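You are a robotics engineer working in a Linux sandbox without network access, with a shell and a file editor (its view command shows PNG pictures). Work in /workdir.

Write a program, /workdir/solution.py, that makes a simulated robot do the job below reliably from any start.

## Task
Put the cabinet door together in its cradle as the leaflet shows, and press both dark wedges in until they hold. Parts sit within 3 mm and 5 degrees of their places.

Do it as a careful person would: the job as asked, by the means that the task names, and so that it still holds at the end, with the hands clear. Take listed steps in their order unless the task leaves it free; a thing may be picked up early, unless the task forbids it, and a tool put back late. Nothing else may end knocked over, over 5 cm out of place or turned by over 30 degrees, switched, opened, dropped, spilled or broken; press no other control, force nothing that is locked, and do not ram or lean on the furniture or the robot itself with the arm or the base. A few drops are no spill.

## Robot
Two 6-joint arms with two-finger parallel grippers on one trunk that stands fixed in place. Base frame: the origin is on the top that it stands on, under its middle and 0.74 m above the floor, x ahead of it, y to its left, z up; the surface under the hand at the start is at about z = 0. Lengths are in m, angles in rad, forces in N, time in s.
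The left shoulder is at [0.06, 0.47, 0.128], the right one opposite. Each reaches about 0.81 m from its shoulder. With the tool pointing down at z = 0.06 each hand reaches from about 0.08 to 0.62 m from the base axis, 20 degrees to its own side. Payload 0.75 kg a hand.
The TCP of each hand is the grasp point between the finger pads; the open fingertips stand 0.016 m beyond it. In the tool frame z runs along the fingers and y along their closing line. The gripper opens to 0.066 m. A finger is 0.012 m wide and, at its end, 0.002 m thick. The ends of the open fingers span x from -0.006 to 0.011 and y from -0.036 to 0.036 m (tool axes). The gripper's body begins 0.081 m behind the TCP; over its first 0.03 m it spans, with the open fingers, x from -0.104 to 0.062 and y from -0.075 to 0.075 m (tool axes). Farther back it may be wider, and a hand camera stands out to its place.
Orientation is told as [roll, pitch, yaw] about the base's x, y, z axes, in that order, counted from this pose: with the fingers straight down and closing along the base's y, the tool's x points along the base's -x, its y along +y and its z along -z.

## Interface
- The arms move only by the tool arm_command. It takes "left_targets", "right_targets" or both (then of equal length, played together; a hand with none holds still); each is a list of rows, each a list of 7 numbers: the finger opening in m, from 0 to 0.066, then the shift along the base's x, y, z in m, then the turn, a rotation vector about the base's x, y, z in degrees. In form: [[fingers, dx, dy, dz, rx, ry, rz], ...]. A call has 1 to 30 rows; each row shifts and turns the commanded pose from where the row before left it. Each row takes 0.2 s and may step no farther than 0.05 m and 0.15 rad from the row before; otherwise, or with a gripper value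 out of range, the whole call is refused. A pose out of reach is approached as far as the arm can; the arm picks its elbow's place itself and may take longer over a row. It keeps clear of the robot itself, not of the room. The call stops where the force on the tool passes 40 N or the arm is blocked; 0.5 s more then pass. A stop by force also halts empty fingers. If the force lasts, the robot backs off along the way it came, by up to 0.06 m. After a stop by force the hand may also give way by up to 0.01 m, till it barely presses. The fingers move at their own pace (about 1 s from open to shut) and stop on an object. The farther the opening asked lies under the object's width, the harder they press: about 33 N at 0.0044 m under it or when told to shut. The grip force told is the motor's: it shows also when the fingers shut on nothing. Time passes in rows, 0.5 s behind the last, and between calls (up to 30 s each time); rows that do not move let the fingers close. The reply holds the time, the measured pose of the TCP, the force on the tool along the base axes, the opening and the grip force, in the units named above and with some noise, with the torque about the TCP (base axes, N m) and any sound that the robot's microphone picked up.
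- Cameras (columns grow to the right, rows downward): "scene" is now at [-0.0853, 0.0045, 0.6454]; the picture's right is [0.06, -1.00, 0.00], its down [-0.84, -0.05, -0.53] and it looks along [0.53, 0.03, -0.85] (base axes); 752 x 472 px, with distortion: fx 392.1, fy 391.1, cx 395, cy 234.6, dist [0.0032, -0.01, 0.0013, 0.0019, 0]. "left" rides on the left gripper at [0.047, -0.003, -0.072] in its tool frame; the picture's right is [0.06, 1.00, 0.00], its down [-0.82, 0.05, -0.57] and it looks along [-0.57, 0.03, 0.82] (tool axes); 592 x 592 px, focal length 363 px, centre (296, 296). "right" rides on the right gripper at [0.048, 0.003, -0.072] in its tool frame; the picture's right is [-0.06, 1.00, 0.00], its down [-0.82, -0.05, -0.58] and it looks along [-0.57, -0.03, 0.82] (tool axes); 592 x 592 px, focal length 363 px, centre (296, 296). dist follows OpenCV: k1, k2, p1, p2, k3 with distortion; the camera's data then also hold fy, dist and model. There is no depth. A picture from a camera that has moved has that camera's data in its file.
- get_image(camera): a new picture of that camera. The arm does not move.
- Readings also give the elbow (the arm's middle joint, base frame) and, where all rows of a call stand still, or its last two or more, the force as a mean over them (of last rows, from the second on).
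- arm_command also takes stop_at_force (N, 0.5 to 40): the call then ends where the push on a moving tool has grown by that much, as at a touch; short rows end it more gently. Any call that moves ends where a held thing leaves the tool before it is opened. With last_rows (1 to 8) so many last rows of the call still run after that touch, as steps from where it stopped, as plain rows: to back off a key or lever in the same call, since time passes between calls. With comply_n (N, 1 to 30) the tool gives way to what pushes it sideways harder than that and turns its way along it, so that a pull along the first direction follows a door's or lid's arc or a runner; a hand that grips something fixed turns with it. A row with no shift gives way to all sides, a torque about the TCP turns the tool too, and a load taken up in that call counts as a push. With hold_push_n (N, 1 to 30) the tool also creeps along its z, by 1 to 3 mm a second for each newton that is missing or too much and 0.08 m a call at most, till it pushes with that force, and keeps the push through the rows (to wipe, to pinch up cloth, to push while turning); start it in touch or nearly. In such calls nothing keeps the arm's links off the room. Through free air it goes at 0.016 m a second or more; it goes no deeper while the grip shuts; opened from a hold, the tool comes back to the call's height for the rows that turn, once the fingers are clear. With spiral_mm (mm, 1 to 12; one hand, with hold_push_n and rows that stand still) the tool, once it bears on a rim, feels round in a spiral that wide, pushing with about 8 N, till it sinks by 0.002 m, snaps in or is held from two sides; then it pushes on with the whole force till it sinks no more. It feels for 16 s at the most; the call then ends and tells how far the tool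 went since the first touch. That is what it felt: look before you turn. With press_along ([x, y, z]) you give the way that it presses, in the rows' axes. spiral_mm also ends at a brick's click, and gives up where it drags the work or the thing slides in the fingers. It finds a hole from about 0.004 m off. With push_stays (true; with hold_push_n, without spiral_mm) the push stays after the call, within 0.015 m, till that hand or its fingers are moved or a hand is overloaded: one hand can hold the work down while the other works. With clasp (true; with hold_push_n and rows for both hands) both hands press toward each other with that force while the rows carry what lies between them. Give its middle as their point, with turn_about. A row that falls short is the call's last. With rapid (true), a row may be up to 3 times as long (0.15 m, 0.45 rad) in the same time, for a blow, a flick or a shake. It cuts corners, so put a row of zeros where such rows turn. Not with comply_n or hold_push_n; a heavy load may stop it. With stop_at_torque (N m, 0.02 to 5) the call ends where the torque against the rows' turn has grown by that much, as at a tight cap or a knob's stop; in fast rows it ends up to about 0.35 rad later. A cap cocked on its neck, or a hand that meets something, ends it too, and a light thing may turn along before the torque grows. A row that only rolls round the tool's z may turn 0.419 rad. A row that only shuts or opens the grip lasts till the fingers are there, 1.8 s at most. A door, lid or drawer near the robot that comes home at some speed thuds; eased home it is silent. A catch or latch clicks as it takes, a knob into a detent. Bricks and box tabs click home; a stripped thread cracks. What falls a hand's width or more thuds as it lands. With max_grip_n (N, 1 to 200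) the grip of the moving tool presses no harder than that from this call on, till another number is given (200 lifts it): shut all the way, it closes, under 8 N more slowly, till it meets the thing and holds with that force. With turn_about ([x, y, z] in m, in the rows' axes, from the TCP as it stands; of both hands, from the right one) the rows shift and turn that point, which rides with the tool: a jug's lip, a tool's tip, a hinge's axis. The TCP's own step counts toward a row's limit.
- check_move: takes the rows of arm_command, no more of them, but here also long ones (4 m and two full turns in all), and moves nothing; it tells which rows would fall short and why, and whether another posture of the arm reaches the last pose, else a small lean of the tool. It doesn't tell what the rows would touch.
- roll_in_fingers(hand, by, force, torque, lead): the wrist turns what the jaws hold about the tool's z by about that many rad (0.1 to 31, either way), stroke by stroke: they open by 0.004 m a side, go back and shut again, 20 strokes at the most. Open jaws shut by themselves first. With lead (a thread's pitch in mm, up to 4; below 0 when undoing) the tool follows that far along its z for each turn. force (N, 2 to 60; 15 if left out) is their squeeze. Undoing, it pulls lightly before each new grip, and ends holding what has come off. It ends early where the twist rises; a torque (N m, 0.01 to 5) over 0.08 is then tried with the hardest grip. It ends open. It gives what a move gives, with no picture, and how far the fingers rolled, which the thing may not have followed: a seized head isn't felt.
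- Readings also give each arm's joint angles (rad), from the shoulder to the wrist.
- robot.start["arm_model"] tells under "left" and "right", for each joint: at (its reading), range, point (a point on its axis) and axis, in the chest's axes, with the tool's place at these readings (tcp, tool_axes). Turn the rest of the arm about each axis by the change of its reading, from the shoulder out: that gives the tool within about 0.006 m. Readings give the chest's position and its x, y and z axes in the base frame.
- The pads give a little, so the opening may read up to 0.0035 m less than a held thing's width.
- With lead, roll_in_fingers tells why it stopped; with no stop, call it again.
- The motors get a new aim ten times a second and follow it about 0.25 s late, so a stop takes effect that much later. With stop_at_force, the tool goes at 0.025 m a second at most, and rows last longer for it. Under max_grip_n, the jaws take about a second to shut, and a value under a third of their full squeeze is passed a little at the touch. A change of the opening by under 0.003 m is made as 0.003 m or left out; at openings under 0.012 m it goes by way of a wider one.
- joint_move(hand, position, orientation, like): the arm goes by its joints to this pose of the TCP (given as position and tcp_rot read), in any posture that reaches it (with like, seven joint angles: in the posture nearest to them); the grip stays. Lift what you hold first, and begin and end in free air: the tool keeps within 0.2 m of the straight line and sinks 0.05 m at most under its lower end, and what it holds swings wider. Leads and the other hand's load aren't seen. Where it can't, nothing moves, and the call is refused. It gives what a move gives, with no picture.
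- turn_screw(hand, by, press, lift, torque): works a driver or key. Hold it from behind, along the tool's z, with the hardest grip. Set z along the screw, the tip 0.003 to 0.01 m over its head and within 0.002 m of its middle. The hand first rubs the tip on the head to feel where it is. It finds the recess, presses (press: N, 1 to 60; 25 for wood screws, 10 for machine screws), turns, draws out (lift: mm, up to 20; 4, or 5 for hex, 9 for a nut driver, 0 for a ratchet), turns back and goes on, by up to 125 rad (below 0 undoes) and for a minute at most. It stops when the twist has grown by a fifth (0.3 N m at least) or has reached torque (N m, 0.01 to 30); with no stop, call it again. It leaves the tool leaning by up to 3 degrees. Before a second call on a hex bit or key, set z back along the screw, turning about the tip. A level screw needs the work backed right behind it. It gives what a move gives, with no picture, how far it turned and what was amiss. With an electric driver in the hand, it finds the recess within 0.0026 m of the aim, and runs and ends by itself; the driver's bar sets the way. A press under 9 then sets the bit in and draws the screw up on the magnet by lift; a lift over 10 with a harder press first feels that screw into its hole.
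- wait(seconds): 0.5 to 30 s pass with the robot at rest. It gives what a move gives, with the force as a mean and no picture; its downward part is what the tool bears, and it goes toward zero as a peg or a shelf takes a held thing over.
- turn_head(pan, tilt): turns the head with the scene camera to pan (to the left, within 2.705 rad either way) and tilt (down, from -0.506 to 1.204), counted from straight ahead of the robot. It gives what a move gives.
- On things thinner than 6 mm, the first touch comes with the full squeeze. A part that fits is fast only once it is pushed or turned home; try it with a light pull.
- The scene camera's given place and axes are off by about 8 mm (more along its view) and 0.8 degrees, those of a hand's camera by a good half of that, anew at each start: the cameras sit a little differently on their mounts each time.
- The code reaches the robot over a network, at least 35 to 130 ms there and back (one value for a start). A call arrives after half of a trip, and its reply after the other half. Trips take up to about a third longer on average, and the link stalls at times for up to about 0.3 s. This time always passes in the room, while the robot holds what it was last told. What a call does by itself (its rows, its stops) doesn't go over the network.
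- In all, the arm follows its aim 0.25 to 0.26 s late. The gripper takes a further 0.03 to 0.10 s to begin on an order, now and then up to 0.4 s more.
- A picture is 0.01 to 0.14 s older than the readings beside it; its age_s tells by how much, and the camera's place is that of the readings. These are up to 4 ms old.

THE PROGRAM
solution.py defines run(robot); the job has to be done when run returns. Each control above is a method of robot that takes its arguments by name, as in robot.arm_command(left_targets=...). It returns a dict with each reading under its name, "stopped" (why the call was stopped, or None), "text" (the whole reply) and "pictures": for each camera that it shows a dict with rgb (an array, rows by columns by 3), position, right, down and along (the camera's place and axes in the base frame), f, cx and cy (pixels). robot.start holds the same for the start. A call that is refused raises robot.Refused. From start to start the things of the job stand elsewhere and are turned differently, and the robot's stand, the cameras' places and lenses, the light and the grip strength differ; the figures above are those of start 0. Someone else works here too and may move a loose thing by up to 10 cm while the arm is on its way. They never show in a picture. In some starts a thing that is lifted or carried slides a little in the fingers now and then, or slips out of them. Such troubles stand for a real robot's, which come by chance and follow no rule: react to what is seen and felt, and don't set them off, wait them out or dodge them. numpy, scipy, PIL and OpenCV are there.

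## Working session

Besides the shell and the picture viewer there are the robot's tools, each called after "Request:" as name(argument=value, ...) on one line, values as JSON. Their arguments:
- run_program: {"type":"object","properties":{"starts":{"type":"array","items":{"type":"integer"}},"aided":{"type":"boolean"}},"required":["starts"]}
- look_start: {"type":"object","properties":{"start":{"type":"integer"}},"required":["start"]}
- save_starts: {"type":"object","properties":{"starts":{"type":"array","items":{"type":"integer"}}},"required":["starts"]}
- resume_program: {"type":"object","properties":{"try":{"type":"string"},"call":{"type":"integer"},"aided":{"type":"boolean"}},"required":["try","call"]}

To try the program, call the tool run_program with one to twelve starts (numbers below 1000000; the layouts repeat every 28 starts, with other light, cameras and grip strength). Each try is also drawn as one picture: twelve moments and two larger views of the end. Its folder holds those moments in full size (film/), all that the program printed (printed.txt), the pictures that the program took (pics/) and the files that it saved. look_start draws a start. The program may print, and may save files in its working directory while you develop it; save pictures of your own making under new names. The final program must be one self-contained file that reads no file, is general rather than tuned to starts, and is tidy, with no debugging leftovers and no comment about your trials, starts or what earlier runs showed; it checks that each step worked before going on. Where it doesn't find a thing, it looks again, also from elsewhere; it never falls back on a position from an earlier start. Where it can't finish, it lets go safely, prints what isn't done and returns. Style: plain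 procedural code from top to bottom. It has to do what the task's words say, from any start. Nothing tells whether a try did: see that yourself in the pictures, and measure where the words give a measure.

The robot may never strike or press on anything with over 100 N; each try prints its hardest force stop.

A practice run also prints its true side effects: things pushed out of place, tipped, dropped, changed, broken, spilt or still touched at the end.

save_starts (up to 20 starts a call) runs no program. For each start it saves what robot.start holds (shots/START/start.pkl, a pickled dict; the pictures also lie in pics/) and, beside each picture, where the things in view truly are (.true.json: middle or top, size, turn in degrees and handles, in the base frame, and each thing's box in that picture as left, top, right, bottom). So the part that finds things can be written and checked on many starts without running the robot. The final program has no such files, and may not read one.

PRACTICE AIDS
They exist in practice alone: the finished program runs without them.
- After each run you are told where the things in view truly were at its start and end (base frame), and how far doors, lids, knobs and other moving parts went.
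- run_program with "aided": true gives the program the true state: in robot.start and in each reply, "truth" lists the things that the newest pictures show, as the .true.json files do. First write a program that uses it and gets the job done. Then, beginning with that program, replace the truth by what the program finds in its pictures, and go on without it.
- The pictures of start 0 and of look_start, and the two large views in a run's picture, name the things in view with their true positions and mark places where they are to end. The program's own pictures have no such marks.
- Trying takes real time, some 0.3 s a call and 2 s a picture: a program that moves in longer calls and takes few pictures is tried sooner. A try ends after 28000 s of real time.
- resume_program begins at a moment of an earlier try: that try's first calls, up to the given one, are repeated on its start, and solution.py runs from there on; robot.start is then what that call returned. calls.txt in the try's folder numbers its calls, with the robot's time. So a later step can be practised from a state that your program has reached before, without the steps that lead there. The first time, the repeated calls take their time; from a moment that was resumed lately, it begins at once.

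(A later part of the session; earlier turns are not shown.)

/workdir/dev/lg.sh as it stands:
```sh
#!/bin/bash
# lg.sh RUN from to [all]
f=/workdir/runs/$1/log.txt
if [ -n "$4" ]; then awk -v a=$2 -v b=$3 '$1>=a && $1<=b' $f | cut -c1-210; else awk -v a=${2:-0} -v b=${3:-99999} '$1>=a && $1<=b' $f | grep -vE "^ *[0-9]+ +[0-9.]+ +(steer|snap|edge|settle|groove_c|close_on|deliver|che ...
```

Request:
run_program(starts=[202,203,204,205,206,207,208,209,210,211,212,213])

```text
start 202: the program ran to its end; ended at 1381 s after 1148 calls; force stops 0; side effects: none; picture: runs/036_start202/film.png
truly, at the start (base frame, m): upper stile middle [0.164, -0.016, 0.023], turned -86.0 degrees; end rail middle [0.446, 0.212, 0.01], turned 148.0 degrees; middle rail middle [0.279, 0.386, 0.01], turned 71.0 degrees; end rail middle [0.419, 0.056, 0.01], turned -50.0 degrees; raised panel middle [0.284, -0.35, 0.074], turned -90.0 degrees; raised panel middle [0.348, -0.35, 0.074], turned -90.0 degrees; dark wedge middle [0.2, -0.308, 0.028], turned -90.0 degrees; dark wedge middle [0.2, -0.352, 0.028], turned -90.0 degrees; lower stile middle [0.265, -0.02, 0.035], turned -90.0 degrees; door leaflet middle [0.645, -0.035, 0.133], turned -90.0 degrees
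truly, at the end (base frame, m): upper stile middle [0.265, -0.02, 0.2], turned -90.0 degrees; end rail middle [0.265, -0.17, 0.117], turned 90.0 degrees; middle rail middle [0.265, -0.02, 0.117], turned 90.0 degrees; end rail middle [0.265, 0.13, 0.117], turned -90.0 degrees; raised panel middle [0.265, -0.095, 0.116], turned 90.0 degrees; raised panel middle [0.265, 0.056, 0.116], turned 90.0 degrees; dark wedge middle [0.265, -0.189, 0.216], turned -91.0 degrees; dark wedge middle [0.265, 0.149, 0.216], turned -92.0 degrees
Trouble: the rail is not where it was.
Trouble: test drop.
Trouble: test drop.
Trouble: the wedge lies where the fingers can't take it.
Trouble: the fingers did not get hold of the wedge.
Trouble: the fingers did not get hold of the wedge.
The door is together and both wedges hold.
calls 1142 clock 1381 real 1948 cpu 251

start 203: the program ran to its end; ended at 2214 s after 1768 calls; force stops 2, the hardest at 50 N; side effects: none; picture: runs/036_start203/film.png
truly, at the start (base frame, m): upper stile middle [0.088, 0.009, 0.023], turned -85.0 degrees; end rail middle [0.444, 0.182, 0.01], turned -65.0 degrees; middle rail middle [0.253, 0.361, 0.01], turned -83.0 degrees; end rail middle [0.336, 0.23, 0.01], turned 89.0 degrees; raised panel middle [0.234, -0.35, 0.074], turned -90.0 degrees; raised panel middle [0.298, -0.35, 0.074], turned -90.0 degrees; dark wedge middle [0.15, -0.308, 0.028], turned -90.0 degrees; dark wedge middle [0.15, -0.352, 0.028], turned -90.0 degrees; lower stile middle [0.215, -0.02, 0.035], turned -90.0 degrees; door leaflet middle [0.527, -0.146, 0.133], turned -73.0 degrees
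truly, at the end (base frame, m): upper stile middle [0.215, -0.02, 0.2], turned -90.0 degrees; end rail middle [0.215, 0.131, 0.117], turned -90.0 degrees; middle rail middle [0.215, -0.02, 0.117], turned 90.0 degrees; end rail middle [0.215, -0.169, 0.117], turned 90.0 degrees; raised panel middle [0.215, -0.094, 0.116], turned 90.0 degrees; raised panel middle [0.215, 0.055, 0.116], turned -90.0 degrees; dark wedge middle [0.215, 0.149, 0.216], turned -90.0 degrees; dark wedge middle [0.188, -0.371, 0.004], turned 154.0 degrees
Trouble: test drop.
Trouble: test drop.
Trouble: the wedge is not where it was.
Trouble: a move was stopped: stopped in row 3 (right hand): the force on the tool passed its limit at 50 N (the readings are from after the stop); the commanded pose is now the measured one.
Trouble: the wedge is not where it was.
Trouble: the fingers did not get hold of the wedge.
Trouble: a move was stopped: stopped in row 1 (right hand): the force on the tool passed its limit at 42 N (the readings are from after the stop); the commanded pose is now the measured one.
Trouble: the wedge is not where it was.
Trouble: the fingers did not get hold of the wedge.
Trouble: the fingers did not get hold of the wedge.
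Trouble: the fingers did not get hold of the wedge.
Trouble: the fingers did not get hold of the wedge.
Trouble: the fingers did not get hold of the wedge.
Trouble: the fingers did not get hold of the wedge.
Trouble: the fingers did not get hold of the wedge.
Trouble: the fingers did not get hold of the wedge.
Trouble: the fingers did not get hold of the wedge.
Trouble: the fingers did not get hold of the wedge.
Trouble: the fingers did not get hold of the wedge.
Trouble: the fingers did not get hold of the wedge.
Trouble: the fingers did not get hold of the wedge.
Trouble: the fingers did not get hold of the wedge.
Not done: wedge 2.
calls 1763 clock 2214 real 2478 cpu 345

start 204: the program ran to its end; ended at 1163 s after 991 calls; force stops 0; side effects: none; picture: runs/036_start204/film.png
truly, at the start (base frame, m): upper stile middle [0.375, -0.099, 0.023], turned -103.0 degrees; end rail middle [0.039, 0.219, 0.01], turned 126.0 degrees; middle rail middle [0.394, 0.434, 0.01], turned 105.0 degrees; end rail middle [0.401, 0.211, 0.01], turned -148.0 degrees; raised panel middle [0.234, -0.3, 0.074], turned -90.0 degrees; raised panel middle [0.298, -0.3, 0.074], turned -90.0 degrees; dark wedge middle [0.15, -0.258, 0.028], turned -90.0 degrees; dark wedge middle [0.15, -0.302, 0.028], turned -90.0 degrees; lower stile middle [0.215, 0.03, 0.035], turned -90.0 degrees; door leaflet middle [0.586, 0.042, 0.133], turned -90.0 degrees
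truly, at the end (base frame, m): upper stile middle [0.215, 0.03, 0.2], turned -90.0 degrees; end rail middle [0.215, 0.18, 0.117], turned -90.0 degrees; middle rail middle [0.215, 0.03, 0.117], turned -90.0 degrees; end rail middle [0.215, -0.12, 0.117], turned 90.0 degrees; raised panel middle [0.215, -0.045, 0.116], turned -90.0 degrees; raised panel middle [0.215, 0.105, 0.116], turned -90.0 degrees; dark wedge middle [0.215, -0.139, 0.216], turned 88.0 degrees; dark wedge middle [0.215, 0.199, 0.216], turned 89.0 degrees
Trouble: test drop.
Trouble: test drop.
The door is together and both wedges hold.
calls 985 clock 1163 real 1723 cpu 151

start 205: the program ran to its end; ended at 1089 s after 999 calls; force stops 0; side effects: none; picture: runs/036_start205/film.png
truly, at the start (base frame, m): upper stile middle [0.172, 0.078, 0.023], turned -117.0 degrees; end rail middle [0.569, 0.335, 0.01], turned 67.0 degrees; middle rail middle [0.427, 0.043, 0.023], turned -105.0 degrees; end rail middle [0.467, 0.208, 0.01], turned 29.0 degrees; raised panel middle [0.334, -0.3, 0.074], turned -90.0 degrees; raised panel middle [0.398, -0.3, 0.074], turned -90.0 degrees; dark wedge middle [0.25, -0.258, 0.028], turned -90.0 degrees; dark wedge middle [0.25, -0.302, 0.028], turned -90.0 degrees; lower stile middle [0.315, 0.03, 0.035], turned -90.0 degrees; door leaflet middle [0.568, -0.107, 0.133], turned -87.0 degrees
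truly, at the end (base frame, m): upper stile middle [0.315, 0.031, 0.2], turned -90.0 degrees; end rail middle [0.315, -0.12, 0.117], turned 90.0 degrees; middle rail middle [0.315, 0.03, 0.117], turned -90.0 degrees; end rail middle [0.315, 0.18, 0.117], turned -90.0 degrees; raised panel middle [0.315, -0.045, 0.116], turned -90.0 degrees; raised panel middle [0.314, 0.106, 0.116], turned -90.0 degrees; dark wedge middle [0.314, 0.2, 0.216], turned -91.0 degrees; dark wedge middle [0.315, -0.139, 0.216], turned -92.0 degrees
Trouble: the rail is not where it was.
Trouble: the wedge is not where it was.
Trouble: test drop.
Trouble: test drop.
The door is together and both wedges hold.
calls 992 clock 1088 real 1617 cpu 112

start 206: the program ran to its end; ended at 1056 s after 933 calls; force stops 0; side effects: none; picture: runs/036_start206/film.png
truly, at the start (base frame, m): upper stile middle [0.133, 0.105, 0.023], turned -95.0 degrees; end rail middle [0.405, 0.165, 0.023], turned -44.0 degrees; middle rail middle [0.415, 0.284, 0.01], turned 152.0 degrees; end rail middle [0.392, 0.097, 0.01], turned 48.0 degrees; raised panel middle [0.234, -0.3, 0.074], turned -90.0 degrees; raised panel middle [0.298, -0.3, 0.074], turned -90.0 degrees; dark wedge middle [0.15, -0.258, 0.028], turned -90.0 degrees; dark wedge middle [0.15, -0.302, 0.028], turned -90.0 degrees; lower stile middle [0.215, 0.03, 0.035], turned -90.0 degrees; door leaflet middle [0.584, 0.03, 0.133], turned -90.0 degrees
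truly, at the end (base frame, m): upper stile middle [0.215, 0.031, 0.2], turned -90.0 degrees; end rail middle [0.215, 0.18, 0.117], turned -90.0 degrees; middle rail middle [0.215, 0.03, 0.117], turned 90.0 degrees; end rail middle [0.215, -0.12, 0.117], turned 90.0 degrees; raised panel middle [0.215, -0.045, 0.116], turned -90.0 degrees; raised panel middle [0.215, 0.105, 0.116], turned -90.0 degrees; dark wedge middle [0.215, -0.139, 0.216], turned -90.0 degrees; dark wedge middle [0.215, 0.2, 0.216], turned 88.0 degrees
Trouble: the rail is not where it was.
Trouble: test drop.
Trouble: test drop.
The door is together and both wedges hold.
calls 933 clock 1056 real 1506 cpu 109

start 207: the program ran to its end; ended at 1350 s after 1251 calls; force stops 0; side effects: none; picture: runs/036_start207/film.png
truly, at the start (base frame, m): upper stile middle [0.174, 0.004, 0.023], turned 103.0 degrees; end rail middle [0.479, 0.112, 0.01], turned -89.0 degrees; middle rail middle [0.558, 0.389, 0.01], turned 25.0 degrees; end rail middle [0.475, 0.397, 0.01], turned 177.0 degrees; raised panel middle [0.334, -0.3, 0.074], turned -90.0 degrees; raised panel middle [0.398, -0.3, 0.074], turned -90.0 degrees; dark wedge middle [0.25, -0.258, 0.028], turned -90.0 degrees; dark wedge middle [0.25, -0.302, 0.028], turned -90.0 degrees; lower stile middle [0.315, 0.03, 0.035], turned -90.0 degrees; door leaflet middle [0.686, 0.035, 0.133], turned -90.0 degrees
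truly, at the end (base frame, m): upper stile middle [0.315, 0.03, 0.2], turned -90.0 degrees; end rail middle [0.315, -0.12, 0.117], turned 90.0 degrees; middle rail middle [0.315, 0.03, 0.117], turned -90.0 degrees; end rail middle [0.315, 0.18, 0.117], turned -90.0 degrees; raised panel middle [0.315, -0.046, 0.116], turned -90.0 degrees; raised panel middle [0.315, 0.105, 0.116], turned -90.0 degrees; dark wedge middle [0.316, -0.139, 0.216], turned -93.0 degrees; dark wedge middle [0.315, 0.199, 0.216], turned 91.0 degrees
Trouble: the rail has shifted.
Trouble: the upper stile slipped out of the hand.
Trouble: test drop.
Trouble: test drop.
Trouble: the wedge slipped out of the hand.
Trouble: the fingers did not get hold of the wedge.
Trouble: the fingers did not get hold of the wedge.
Trouble: the fingers did not get hold of the wedge.
The door is together and both wedges hold.
calls 1232 clock 1350 real 1878 cpu 180

start 208: the program ran to its end; ended at 1062 s after 956 calls; force stops 0; side effects: none; picture: runs/036_start208/film.png
truly, at the start (base frame, m): upper stile middle [0.235, -0.039, 0.023], turned -90.0 degrees; end rail middle [0.165, 0.043, 0.01], turned -167.0 degrees; middle rail middle [0.09, 0.159, 0.01], turned -47.0 degrees; end rail middle [0.377, 0.126, 0.023], turned -86.0 degrees; raised panel middle [0.334, -0.35, 0.074], turned -90.0 degrees; raised panel middle [0.398, -0.35, 0.074], turned -90.0 degrees; dark wedge middle [0.25, -0.308, 0.028], turned -90.0 degrees; dark wedge middle [0.25, -0.352, 0.028], turned -90.0 degrees; lower stile middle [0.315, -0.02, 0.035], turned -90.0 degrees
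truly, at the end (base frame, m): upper stile middle [0.315, -0.02, 0.2], turned -90.0 degrees; end rail middle [0.315, 0.13, 0.117], turned -90.0 degrees; middle rail middle [0.315, -0.02, 0.117], turned -90.0 degrees; end rail middle [0.315, -0.17, 0.117], turned 90.0 degrees; raised panel middle [0.315, -0.095, 0.116], turned -90.0 degrees; raised panel middle [0.315, 0.054, 0.116], turned 90.0 degrees; dark wedge middle [0.315, -0.19, 0.216], turned -90.0 degrees; dark wedge middle [0.315, 0.149, 0.216], turned -90.0 degrees
Trouble: test drop.
Trouble: test drop.
The door is together and both wedges hold.
calls 954 clock 1062 real 1573 cpu 147

start 209: the program ran to its end; ended at 966 s after 932 calls; force stops 0; side effects: none; picture: runs/036_start209/film.png
truly, at the start (base frame, m): upper stile middle [0.134, 0.068, 0.023], turned -76.0 degrees; end rail middle [0.424, 0.068, 0.01], turned 28.0 degrees; middle rail middle [0.49, 0.321, 0.01], turned 137.0 degrees; end rail middle [0.334, 0.459, 0.01], turned -112.0 degrees; raised panel middle [0.334, -0.3, 0.074], turned -90.0 degrees; raised panel middle [0.398, -0.3, 0.074], turned -90.0 degrees; dark wedge middle [0.25, -0.258, 0.028], turned -90.0 degrees; dark wedge middle [0.25, -0.302, 0.028], turned -90.0 degrees; lower stile middle [0.315, 0.03, 0.035], turned -90.0 degrees; door leaflet middle [0.67, 0.167, 0.133], turned -83.0 degrees
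truly, at the end (base frame, m): upper stile middle [0.315, 0.03, 0.2], turned -90.0 degrees; end rail middle [0.315, -0.12, 0.117], turned 90.0 degrees; middle rail middle [0.315, 0.03, 0.117], turned 90.0 degrees; end rail middle [0.315, 0.18, 0.117], turned -90.0 degrees; raised panel middle [0.315, -0.045, 0.116], turned -90.0 degrees; raised panel middle [0.315, 0.105, 0.116], turned 90.0 degrees; dark wedge middle [0.315, -0.139, 0.216], turned -90.0 degrees; dark wedge middle [0.315, 0.199, 0.216], turned -89.0 degrees
Trouble: test drop.
Trouble: test drop.
Trouble: the right arm did not get to its posture.
The door is together and both wedges hold.
calls 920 clock 966 real 1471 cpu 100

start 210: the program ran to its end; ended at 1252 s after 1169 calls; force stops 2, the hardest at 52 N; side effects: none; picture: runs/036_start210/film.png
truly, at the start (base frame, m): upper stile middle [0.207, -0.11, 0.023], turned -79.0 degrees; end rail middle [0.517, 0.147, 0.01], turned -95.0 degrees; middle rail middle [0.224, 0.3, 0.01], turned -89.0 degrees; end rail middle [0.402, 0.004, 0.01], turned -15.0 degrees; raised panel middle [0.334, -0.4, 0.074], turned -90.0 degrees; raised panel middle [0.398, -0.4, 0.074], turned -90.0 degrees; dark wedge middle [0.25, -0.358, 0.028], turned -90.0 degrees; dark wedge middle [0.25, -0.402, 0.028], turned -90.0 degrees; lower stile middle [0.315, -0.07, 0.035], turned -90.0 degrees; door leaflet middle [0.61, -0.177, 0.133], turned -73.0 degrees
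truly, at the end (base frame, m): upper stile middle [0.315, -0.07, 0.2], turned -90.0 degrees; end rail middle [0.315, -0.22, 0.117], turned 90.0 degrees; middle rail middle [0.315, -0.07, 0.117], turned -90.0 degrees; end rail middle [0.315, 0.08, 0.117], turned -90.0 degrees; raised panel middle [0.315, -0.145, 0.116], turned -90.0 degrees; raised panel middle [0.315, 0.006, 0.116], turned -90.0 degrees; dark wedge middle [0.315, -0.239, 0.216], turned -90.0 degrees; dark wedge middle [0.315, 0.099, 0.216], turned 89.0 degrees
Trouble: test drop.
Trouble: test drop.
Trouble: the fingers did not get hold of the wedge.
Trouble: the wedge slipped out of the hand.
Trouble: a move was stopped: stopped in row 4 (left hand): the force on the tool passed its limit at 52 N (the readings are from after the stop) (hand on the other arm); the commanded pose is now the measured one.
Trouble: the wedge slipped out of the hand.
The door is together and both wedges hold.
calls 1158 clock 1252 real 1741 cpu 163

start 211: the program ran to its end; ended at 989 s after 950 calls; force stops 0; side effects: none; picture: runs/036_start211/film.png
truly, at the start (base frame, m): upper stile middle [0.156, 0.102, 0.023], turned -93.0 degrees; end rail middle [0.32, 0.458, 0.01], turned -139.0 degrees; middle rail middle [0.246, 0.08, 0.01], turned 171.0 degrees; end rail middle [0.588, 0.292, 0.023], turned -119.0 degrees; raised panel middle [0.334, -0.3, 0.074], turned -90.0 degrees; raised panel middle [0.398, -0.3, 0.074], turned -90.0 degrees; dark wedge middle [0.25, -0.258, 0.028], turned -90.0 degrees; dark wedge middle [0.25, -0.302, 0.028], turned -90.0 degrees; lower stile middle [0.315, 0.03, 0.035], turned -90.0 degrees; door leaflet middle [0.594, -0.099, 0.133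], turned -77.0 degrees
truly, at the end (base frame, m): upper stile middle [0.315, 0.03, 0.2], turned 90.0 degrees; end rail middle [0.315, -0.12, 0.117], turned 90.0 degrees; middle rail middle [0.315, 0.03, 0.117], turned 90.0 degrees; end rail middle [0.315, 0.18, 0.117], turned -90.0 degrees; raised panel middle [0.315, -0.045, 0.116], turned -90.0 degrees; raised panel middle [0.315, 0.105, 0.116], turned 90.0 degrees; dark wedge middle [0.315, 0.199, 0.216], turned 90.0 degrees; dark wedge middle [0.315, -0.139, 0.216], turned 89.0 degrees
Trouble: a move was stopped: stopped (left hand): the held thing left the tool; the commanded pose is now the measured one.
Trouble: the rail slipped out of the hand.
Trouble: test drop.
Trouble: test drop.
The door is together and both wedges hold.
calls 939 clock 989 real 1444 cpu 98

start 212: the program ran to its end; ended at 1040 s after 974 calls; force stops 0; side effects: none; picture: runs/036_start212/film.png
truly, at the start (base frame, m): upper stile middle [0.198, -0.001, 0.023], turned 99.0 degrees; end rail middle [0.544, 0.323, 0.01], turned -11.0 degrees; middle rail middle [0.345, 0.402, 0.01], turned -71.0 degrees; end rail middle [0.624, 0.497, 0.01], turned 62.0 degrees; raised panel middle [0.334, -0.3, 0.074], turned -90.0 degrees; raised panel middle [0.398, -0.3, 0.074], turned -90.0 degrees; dark wedge middle [0.25, -0.258, 0.028], turned -90.0 degrees; dark wedge middle [0.25, -0.302, 0.028], turned -90.0 degrees; lower stile middle [0.315, 0.03, 0.035], turned -90.0 degrees; door leaflet middle [0.645, -0.048, 0.133], turned -92.0 degrees
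truly, at the end (base frame, m): upper stile middle [0.315, 0.03, 0.2], turned 90.0 degrees; end rail middle [0.315, -0.12, 0.117], turned 90.0 degrees; middle rail middle [0.315, 0.03, 0.117], turned -90.0 degrees; end rail middle [0.315, 0.181, 0.117], turned -90.0 degrees; raised panel middle [0.315, -0.046, 0.116], turned -90.0 degrees; raised panel middle [0.315, 0.106, 0.116], turned -90.0 degrees; dark wedge middle [0.315, 0.2, 0.216], turned 90.0 degrees; dark wedge middle [0.315, -0.139, 0.216], turned -90.0 degrees
Trouble: test drop.
Trouble: test drop.
The door is together and both wedges hold.
calls 965 clock 1040 real 1510 cpu 102

start 213: the program ran to its end; ended at 1194 s after 1099 calls; force stops 0; side effects: none; picture: runs/036_start213/film.png
truly, at the start (base frame, m): upper stile middle [0.245, -0.069, 0.023], turned -91.0 degrees; end rail middle [0.152, -0.08, 0.01], turned 4.0 degrees; middle rail middle [0.494, 0.222, 0.01], turned 147.0 degrees; end rail middle [0.19, 0.331, 0.01], turned 116.0 degrees; raised panel middle [0.334, -0.4, 0.074], turned -90.0 degrees; raised panel middle [0.398, -0.4, 0.074], turned -90.0 degrees; dark wedge middle [0.25, -0.358, 0.028], turned -90.0 degrees; dark wedge middle [0.25, -0.402, 0.028], turned -90.0 degrees; lower stile middle [0.315, -0.07, 0.035], turned -90.0 degrees; door leaflet middle [0.646, -0.138, 0.133], turned -77.0 degrees
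truly, at the end (base frame, m): upper stile middle [0.315, -0.069, 0.2], turned 90.0 degrees; end rail middle [0.315, 0.081, 0.117], turned -90.0 degrees; middle rail middle [0.315, -0.069, 0.117], turned 90.0 degrees; end rail middle [0.315, -0.219, 0.117], turned 90.0 degrees; raised panel middle [0.315, -0.144, 0.116], turned -90.0 degrees; raised panel middle [0.315, 0.006, 0.116], turned -90.0 degrees; dark wedge middle [0.315, 0.1, 0.216], turned 88.0 degrees; dark wedge middle [0.315, -0.238, 0.216], turned 90.0 degrees
Trouble: test drop.
Trouble: test drop.
The door is together and both wedges hold.
calls 1092 clock 1194 real 1797 cpu 163
```

```bash
cd /workdir; grep -n "TROUBLE\|TEST DROP" runs/036_start203/log.txt | cut -c1-120 | head -30; dev/lg.sh 036_start203 800 1250 | sed -E 's/ +/ /g' | grep -v "find $" | cut -c1-170 | head -120
```

```text
607: 661  723.9    TEST DROP
609: 662  725.5  TROUBLE test drop
645: 701  773.0    TEST DROP
646: 702  774.6  TROUBLE test drop
714: 783  859.9  TROUBLE the wedge is not where it was
846: 952 1068.9  TROUBLE a move was stopped: stopped in row 3 (right hand): the force on the tool passed its limit at 50
855: 964 1086.3  TROUBLE the wedge is not where it was
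918:1047 1202.3  TROUBLE the fingers did not get hold of the wedge
1000:1149 1359.0  TROUBLE a move was stopped: stopped in row 1 (right hand): the force on the tool passed its limit at 4
1009:1162 1378.9  TROUBLE the wedge is not where it was
1104:1296 1576.4  TROUBLE the fingers did not get hold of the wedge
1156:1360 1674.0  TROUBLE the fingers did not get hold of the wedge
1257:1488 1860.5  TROUBLE the fingers did not get hold of the wedge
1277:1503 1883.8  TROUBLE the fingers did not get hold of the wedge
1299:1531 1922.8  TROUBLE the fingers did not get hold of the wedge
1322:1554 1951.6  TROUBLE the fingers did not get hold of the wedge
1344:1580 1984.0  TROUBLE the fingers did not get hold of the wedge
1367:1606 2016.5  TROUBLE the fingers did not get hold of the wedge
1387:1632 2048.8  TROUBLE the fingers did not get hold of the wedge
1409:1655 2076.1  TROUBLE the fingers did not get hold of the wedge
1431:1681 2109.2  TROUBLE the fingers did not get hold of the wedge
1454:1709 2145.0  TROUBLE the fingers did not get hold of the wedge
1477:1735 2177.8  TROUBLE the fingers did not get hold of the wedge
1499:1761 2210.9  TROUBLE the fingers did not get hold of the wedge
801 recall wedge 1
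801 -> placed
801 pick wedge 1 left clx ap[ 0. 0.9 -0.5] pin[ 0 0 19] cost 0.9
807 refit wedge 1 1 806:s0.00 w0.00 n0 807:s0.73 w0.78 n12 moved [-0.4 -0.4 0.4|-0.1 -0.2 -0.0] seat [0.5 0.8 1.3|-0.4 0.2 0.5]
817 -> width 0.0063
821 refit wedge 1 0 820:s0.00 w0.00 n0 moved [0.0 0.0 0.0|0.0 0.0 0.0] seat [-0.5 2.6 44.0|0.1 0.1 0.8]
821 put wedge 1 left seat [226.58 151.31 215.5 ] cost 0.1
833 refit wedge 1 1 829:s0.82 w0.61 n47 moved [1.2 1.9 -0.0|1.2 0.2 -0.0] seat [1.3 2.8 39.5|1.4 0.7 0.2]
842 refit wedge 1 1 841:s0.92 w0.62 n46 moved [-0.3 -0.0 -0.5|0.0 0.1 0.0] seat [0.9 -0.8 32.1|-0.3 0.4 0.4]
848 refit wedge 1 1 847:s0.83 w0.66 n21 moved [0.3 0.2 0.2|0.1 -0.1 0.1] seat [1.6 -0.8 14.1|0.6 0.4 0.1]
855 refit wedge 1 1 853:s0.71 w0.57 n52 moved [-0.0 3.0 -0.9|-0.8 -0.0 0.2] seat [-0.0 3.0 0.2|-0.8 -0.0 0.2]
855 push_home wedge 1
869 refit wedge 1 1 866:s0.90 w0.65 n58 moved [0.4 0.7 0.9|-0.2 0.0 -0.0] seat [0.4 0.7 1.1|-0.2 0.0 -0.0]
869 feel_down 
877 -> [228.34 152.46 240.03]
878 TEXT heard: snap
878 press [15] moved [-0.7 -0.1 -1.1|0.6 0.4 0.0] F [-0. 2. 15.] off [ 0.9 2. -0.6]
879 press [21] moved [0.1 -0.2 -0.0|0.2 0.1 -0.0] F [ 1. 2. 19.] off [ 1. 1.9 -0.7]
880 press [27] moved [0.0 0.1 -0.1|0.1 -0.1 -0.0] F [-0. 2. 23.] off [ 1. 2. -0.8]
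881 press [30] moved [-0.0 -0.1 -0.0|-0.0 -0.0 -0.0] F [ 0. 3. 25.] off [ 1. 1.9 -0.8]
882 press [30] moved [0.1 0.0 0.0|-0.0 -0.0 0.0] F [ 1. 2. 26.] off [ 1.1 1.9 -0.8]
883 press [9] moved [0.1 -0.0 0.2|-0.0 -0.0 0.0] F [-0. 1. 14.] off [ 1.2 1.9 -0.6]
891 take_one ['wedge 2']
901 refit wedge 2 1 895:s0.88 w0.49 n56 moved [0.1 -0.3 -0.9|-2.5 -0.1 -0.8] seat [29.0 140.7 -212.9|-43.5 82.1 42.6]
901 plan_tweeze wedge 2
901 -> None
901 drag wedge 2
905 feel_down 
913 -> [ 194.5 -325.3 6.67]
936 recall wedge 2
936 -> loose
938 take_one ['wedge 2']
938 plan_tweeze wedge 2
938 -> None
938 drag wedge 2
942 feel_down 
950 -> [ 203.58 -359.31 6.76]
951 STOPPED arm_command stopped in row 3 (right hand): the force on the tool passed its limit at 50 N (the readings are from after the stop); the commanded pose is now th
952 TROUBLE a move was stopped: stopped in row 3 (right hand): the force on the tool passed its limit at 50 N (the readings are from after the stop); the commanded pose i
957 take_one ['wedge 2']
957 plan_tweeze wedge 2
957 -> w48 o56 cost -2.6
957 pick wedge 2 right clz ap[ 0.9 -0.4 -0.1] pin[-8 2 0] cost -2.6
964 refit wedge 2 0 963:s0.00 w0.00 n18 964:s0.00 w0.00 n0 moved [0.0 0.0 0.0|0.0 0.0 0.0] seat [20.6 84.4 -213.0|-44.0 81.6 43.3]
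964 TROUBLE the wedge is not where it was
980 recall wedge 2
980 -> False
980 find wedge
980 -> score 1.05 s0.85 w0.46 n65 [ 203.17 -358.97 3.03]
980 -> None
982 take_one ['wedge 2']
991 refit wedge 2 1 986:s0.84 w0.54 n84 moved [-0.0 -0.3 -0.2|0.5 0.1 0.5] seat [19.7 173.7 -212.7|-44.0 82.9 47.8]
991 plan_tweeze wedge 2
991 -> None
991 drag wedge 2
995 feel_down 
1003 TEXT right hand out of reach, approached as far as the arm can: row 1 (row 1: the arm would meet the robot's body; short by 0.003 m and 0.0 rad)
1003 -> [ 203.54 -358.72 6.73]
1024 recall wedge 2
1024 -> False
1024 find wedge
1024 -> score 1.06 s0.74 w0.44 n78 [ 203.1 -356.32 4.38]
1024 -> None
1026 take_one ['wedge 2']
1037 refit wedge 2 1 1032:s0.90 w0.62 n60 moved [0.2 -1.2 -1.7|-1.9 -8.9 3.3] seat [19.6 172.0 -212.8|-91.7 -49.5 -90.6]
1037 plan_tweeze wedge 2
1037 -> w9 o17 cost 0.3
1037 pick wedge 2 right cly ap[-1. 0. -0.3] pin[ 8 0 15] cost 0.3
1040 TEXT right hand out of reach, approached as far as the arm can: row 6 (row 6: the arm would meet the robot's body; short by 0.01 m and 0.0 rad)
1043 refit wedge 2 1 1042:s0.00 w0.00 n0 1043:s0.86 w0.58 n55 moved [-0.0 -0.2 0.2|-0.1 0.1 0.0] seat [19.6 172.1 -212.6|-91.6 -49.5 -90.7]
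1044 TEXT right hand out of reach, approached as far as the arm can: row 2 (row 2: the arm would meet the robot's body; short by 0.008 m and 0.0 rad)
1046 TEXT right hand out of reach, approached as far as the arm can: row 4 (row 4: the arm would meet the robot's body; short by 0.007 m and 0.0 rad)
1047 TROUBLE the fingers did not get hold of the wedge
1052 take_one ['wedge 2']
1052 plan_tweeze wedge 2
1052 -> None
1052 drag wedge 2
1056 feel_down 
1057 TEXT right hand out of reach, approached as far as the arm can: row 3 (row 3: the arm would meet the robot's body; short by 0.01 m and 0.0 rad)
1058 TEXT right hand out of reach, approached as far as the arm can: row 2 (row 2: the arm would meet the robot's body; short by 0.004 m and 0.0 rad)
1063 -> [ 200.1 -349.38 48.81]
1082 recall wedge 2
1082 -> False
1082 find wedge
1082 -> score 1.01 s0.84 w0.55 n88 [ 202.94 -356.07 4.9 ]
1082 -> None
1084 take_one ['wedge 2']
1093 refit wedge 2 1 1088:s0.87 w0.50 n76 moved [-0.3 -1.1 -0.9|-1.0 -0.9 0.4] seat [20.3 171.6 -211.5|-41.0 83.2 49.9]
1093 plan_tweeze wedge 2
1093 -> None
1093 drag wedge 2
1098 feel_down 
1099 TEXT right hand out of reach, approached as far as the arm can: row 3 (row 3: the arm would meet the robot's body; short by 0.01 m and 0.0 rad)
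1100 TEXT right hand out of reach, approached as far as the arm can: row 2 (row 2: the arm would meet the robot's body; short by 0.004 m and 0.0 rad)
1105 -> [ 201.86 -348.46 46.88]
1124 recall wedge 2
1124 -> False
1124 find wedge
1124 -> score 0.98 s0.82 w0.43 n75 [ 202.94 -357.41 3.83]
1124 -> None
1126 take_one ['wedge 2']
1135 refit wedge 2 1 1129:s0.88 w0.58 n77 moved [0.1 -0.3 -1.0|-3.0 0.6 -0.9] seat [19.8 172.1 -212.7|-46.2 81.7 45.9]
1135 plan_tweeze wedge 2
1135 -> None
1135 drag wedge 2
1140 feel_down 
1148 STOPPED arm_command stopped in row 1 (right hand): the force on the tool passed its limit at 42 N (the readings are from after the stop); the commanded pose is now t
1149 TROUBLE a move was stopped: stopped in row 1 (right hand): the force on the tool passed its limit at 42 N (the readings are from after the stop); the commanded pose 
1154 take_one ['wedge 2']
1154 plan_tweeze wedge 2
1154 -> w9 o22 cost -1.9
1154 pick wedge 2 right cly ap[ 1. 0.2 -0. ] pin[-7 -2 16] cost -1.9
1162 refit wedge 2 -1 1161:s0.00 w0.00 n0 1162:s0.10 w0.03 n18 moved [0.0 0.0 0.0|0.0 0.0 0.0] seat [20.5 82.1 -212.7|-46.2 81.7 45.9]
1162 TROUBLE the wedge is not where it was
1181 recall wedge 2
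1181 -> False
1181 find wedge
1181 -> score 1.00 s0.81 w0.51 n77 [ 203.36 -358. 3.12]
1181 -> None
1183 take_one ['wedge 2']
```

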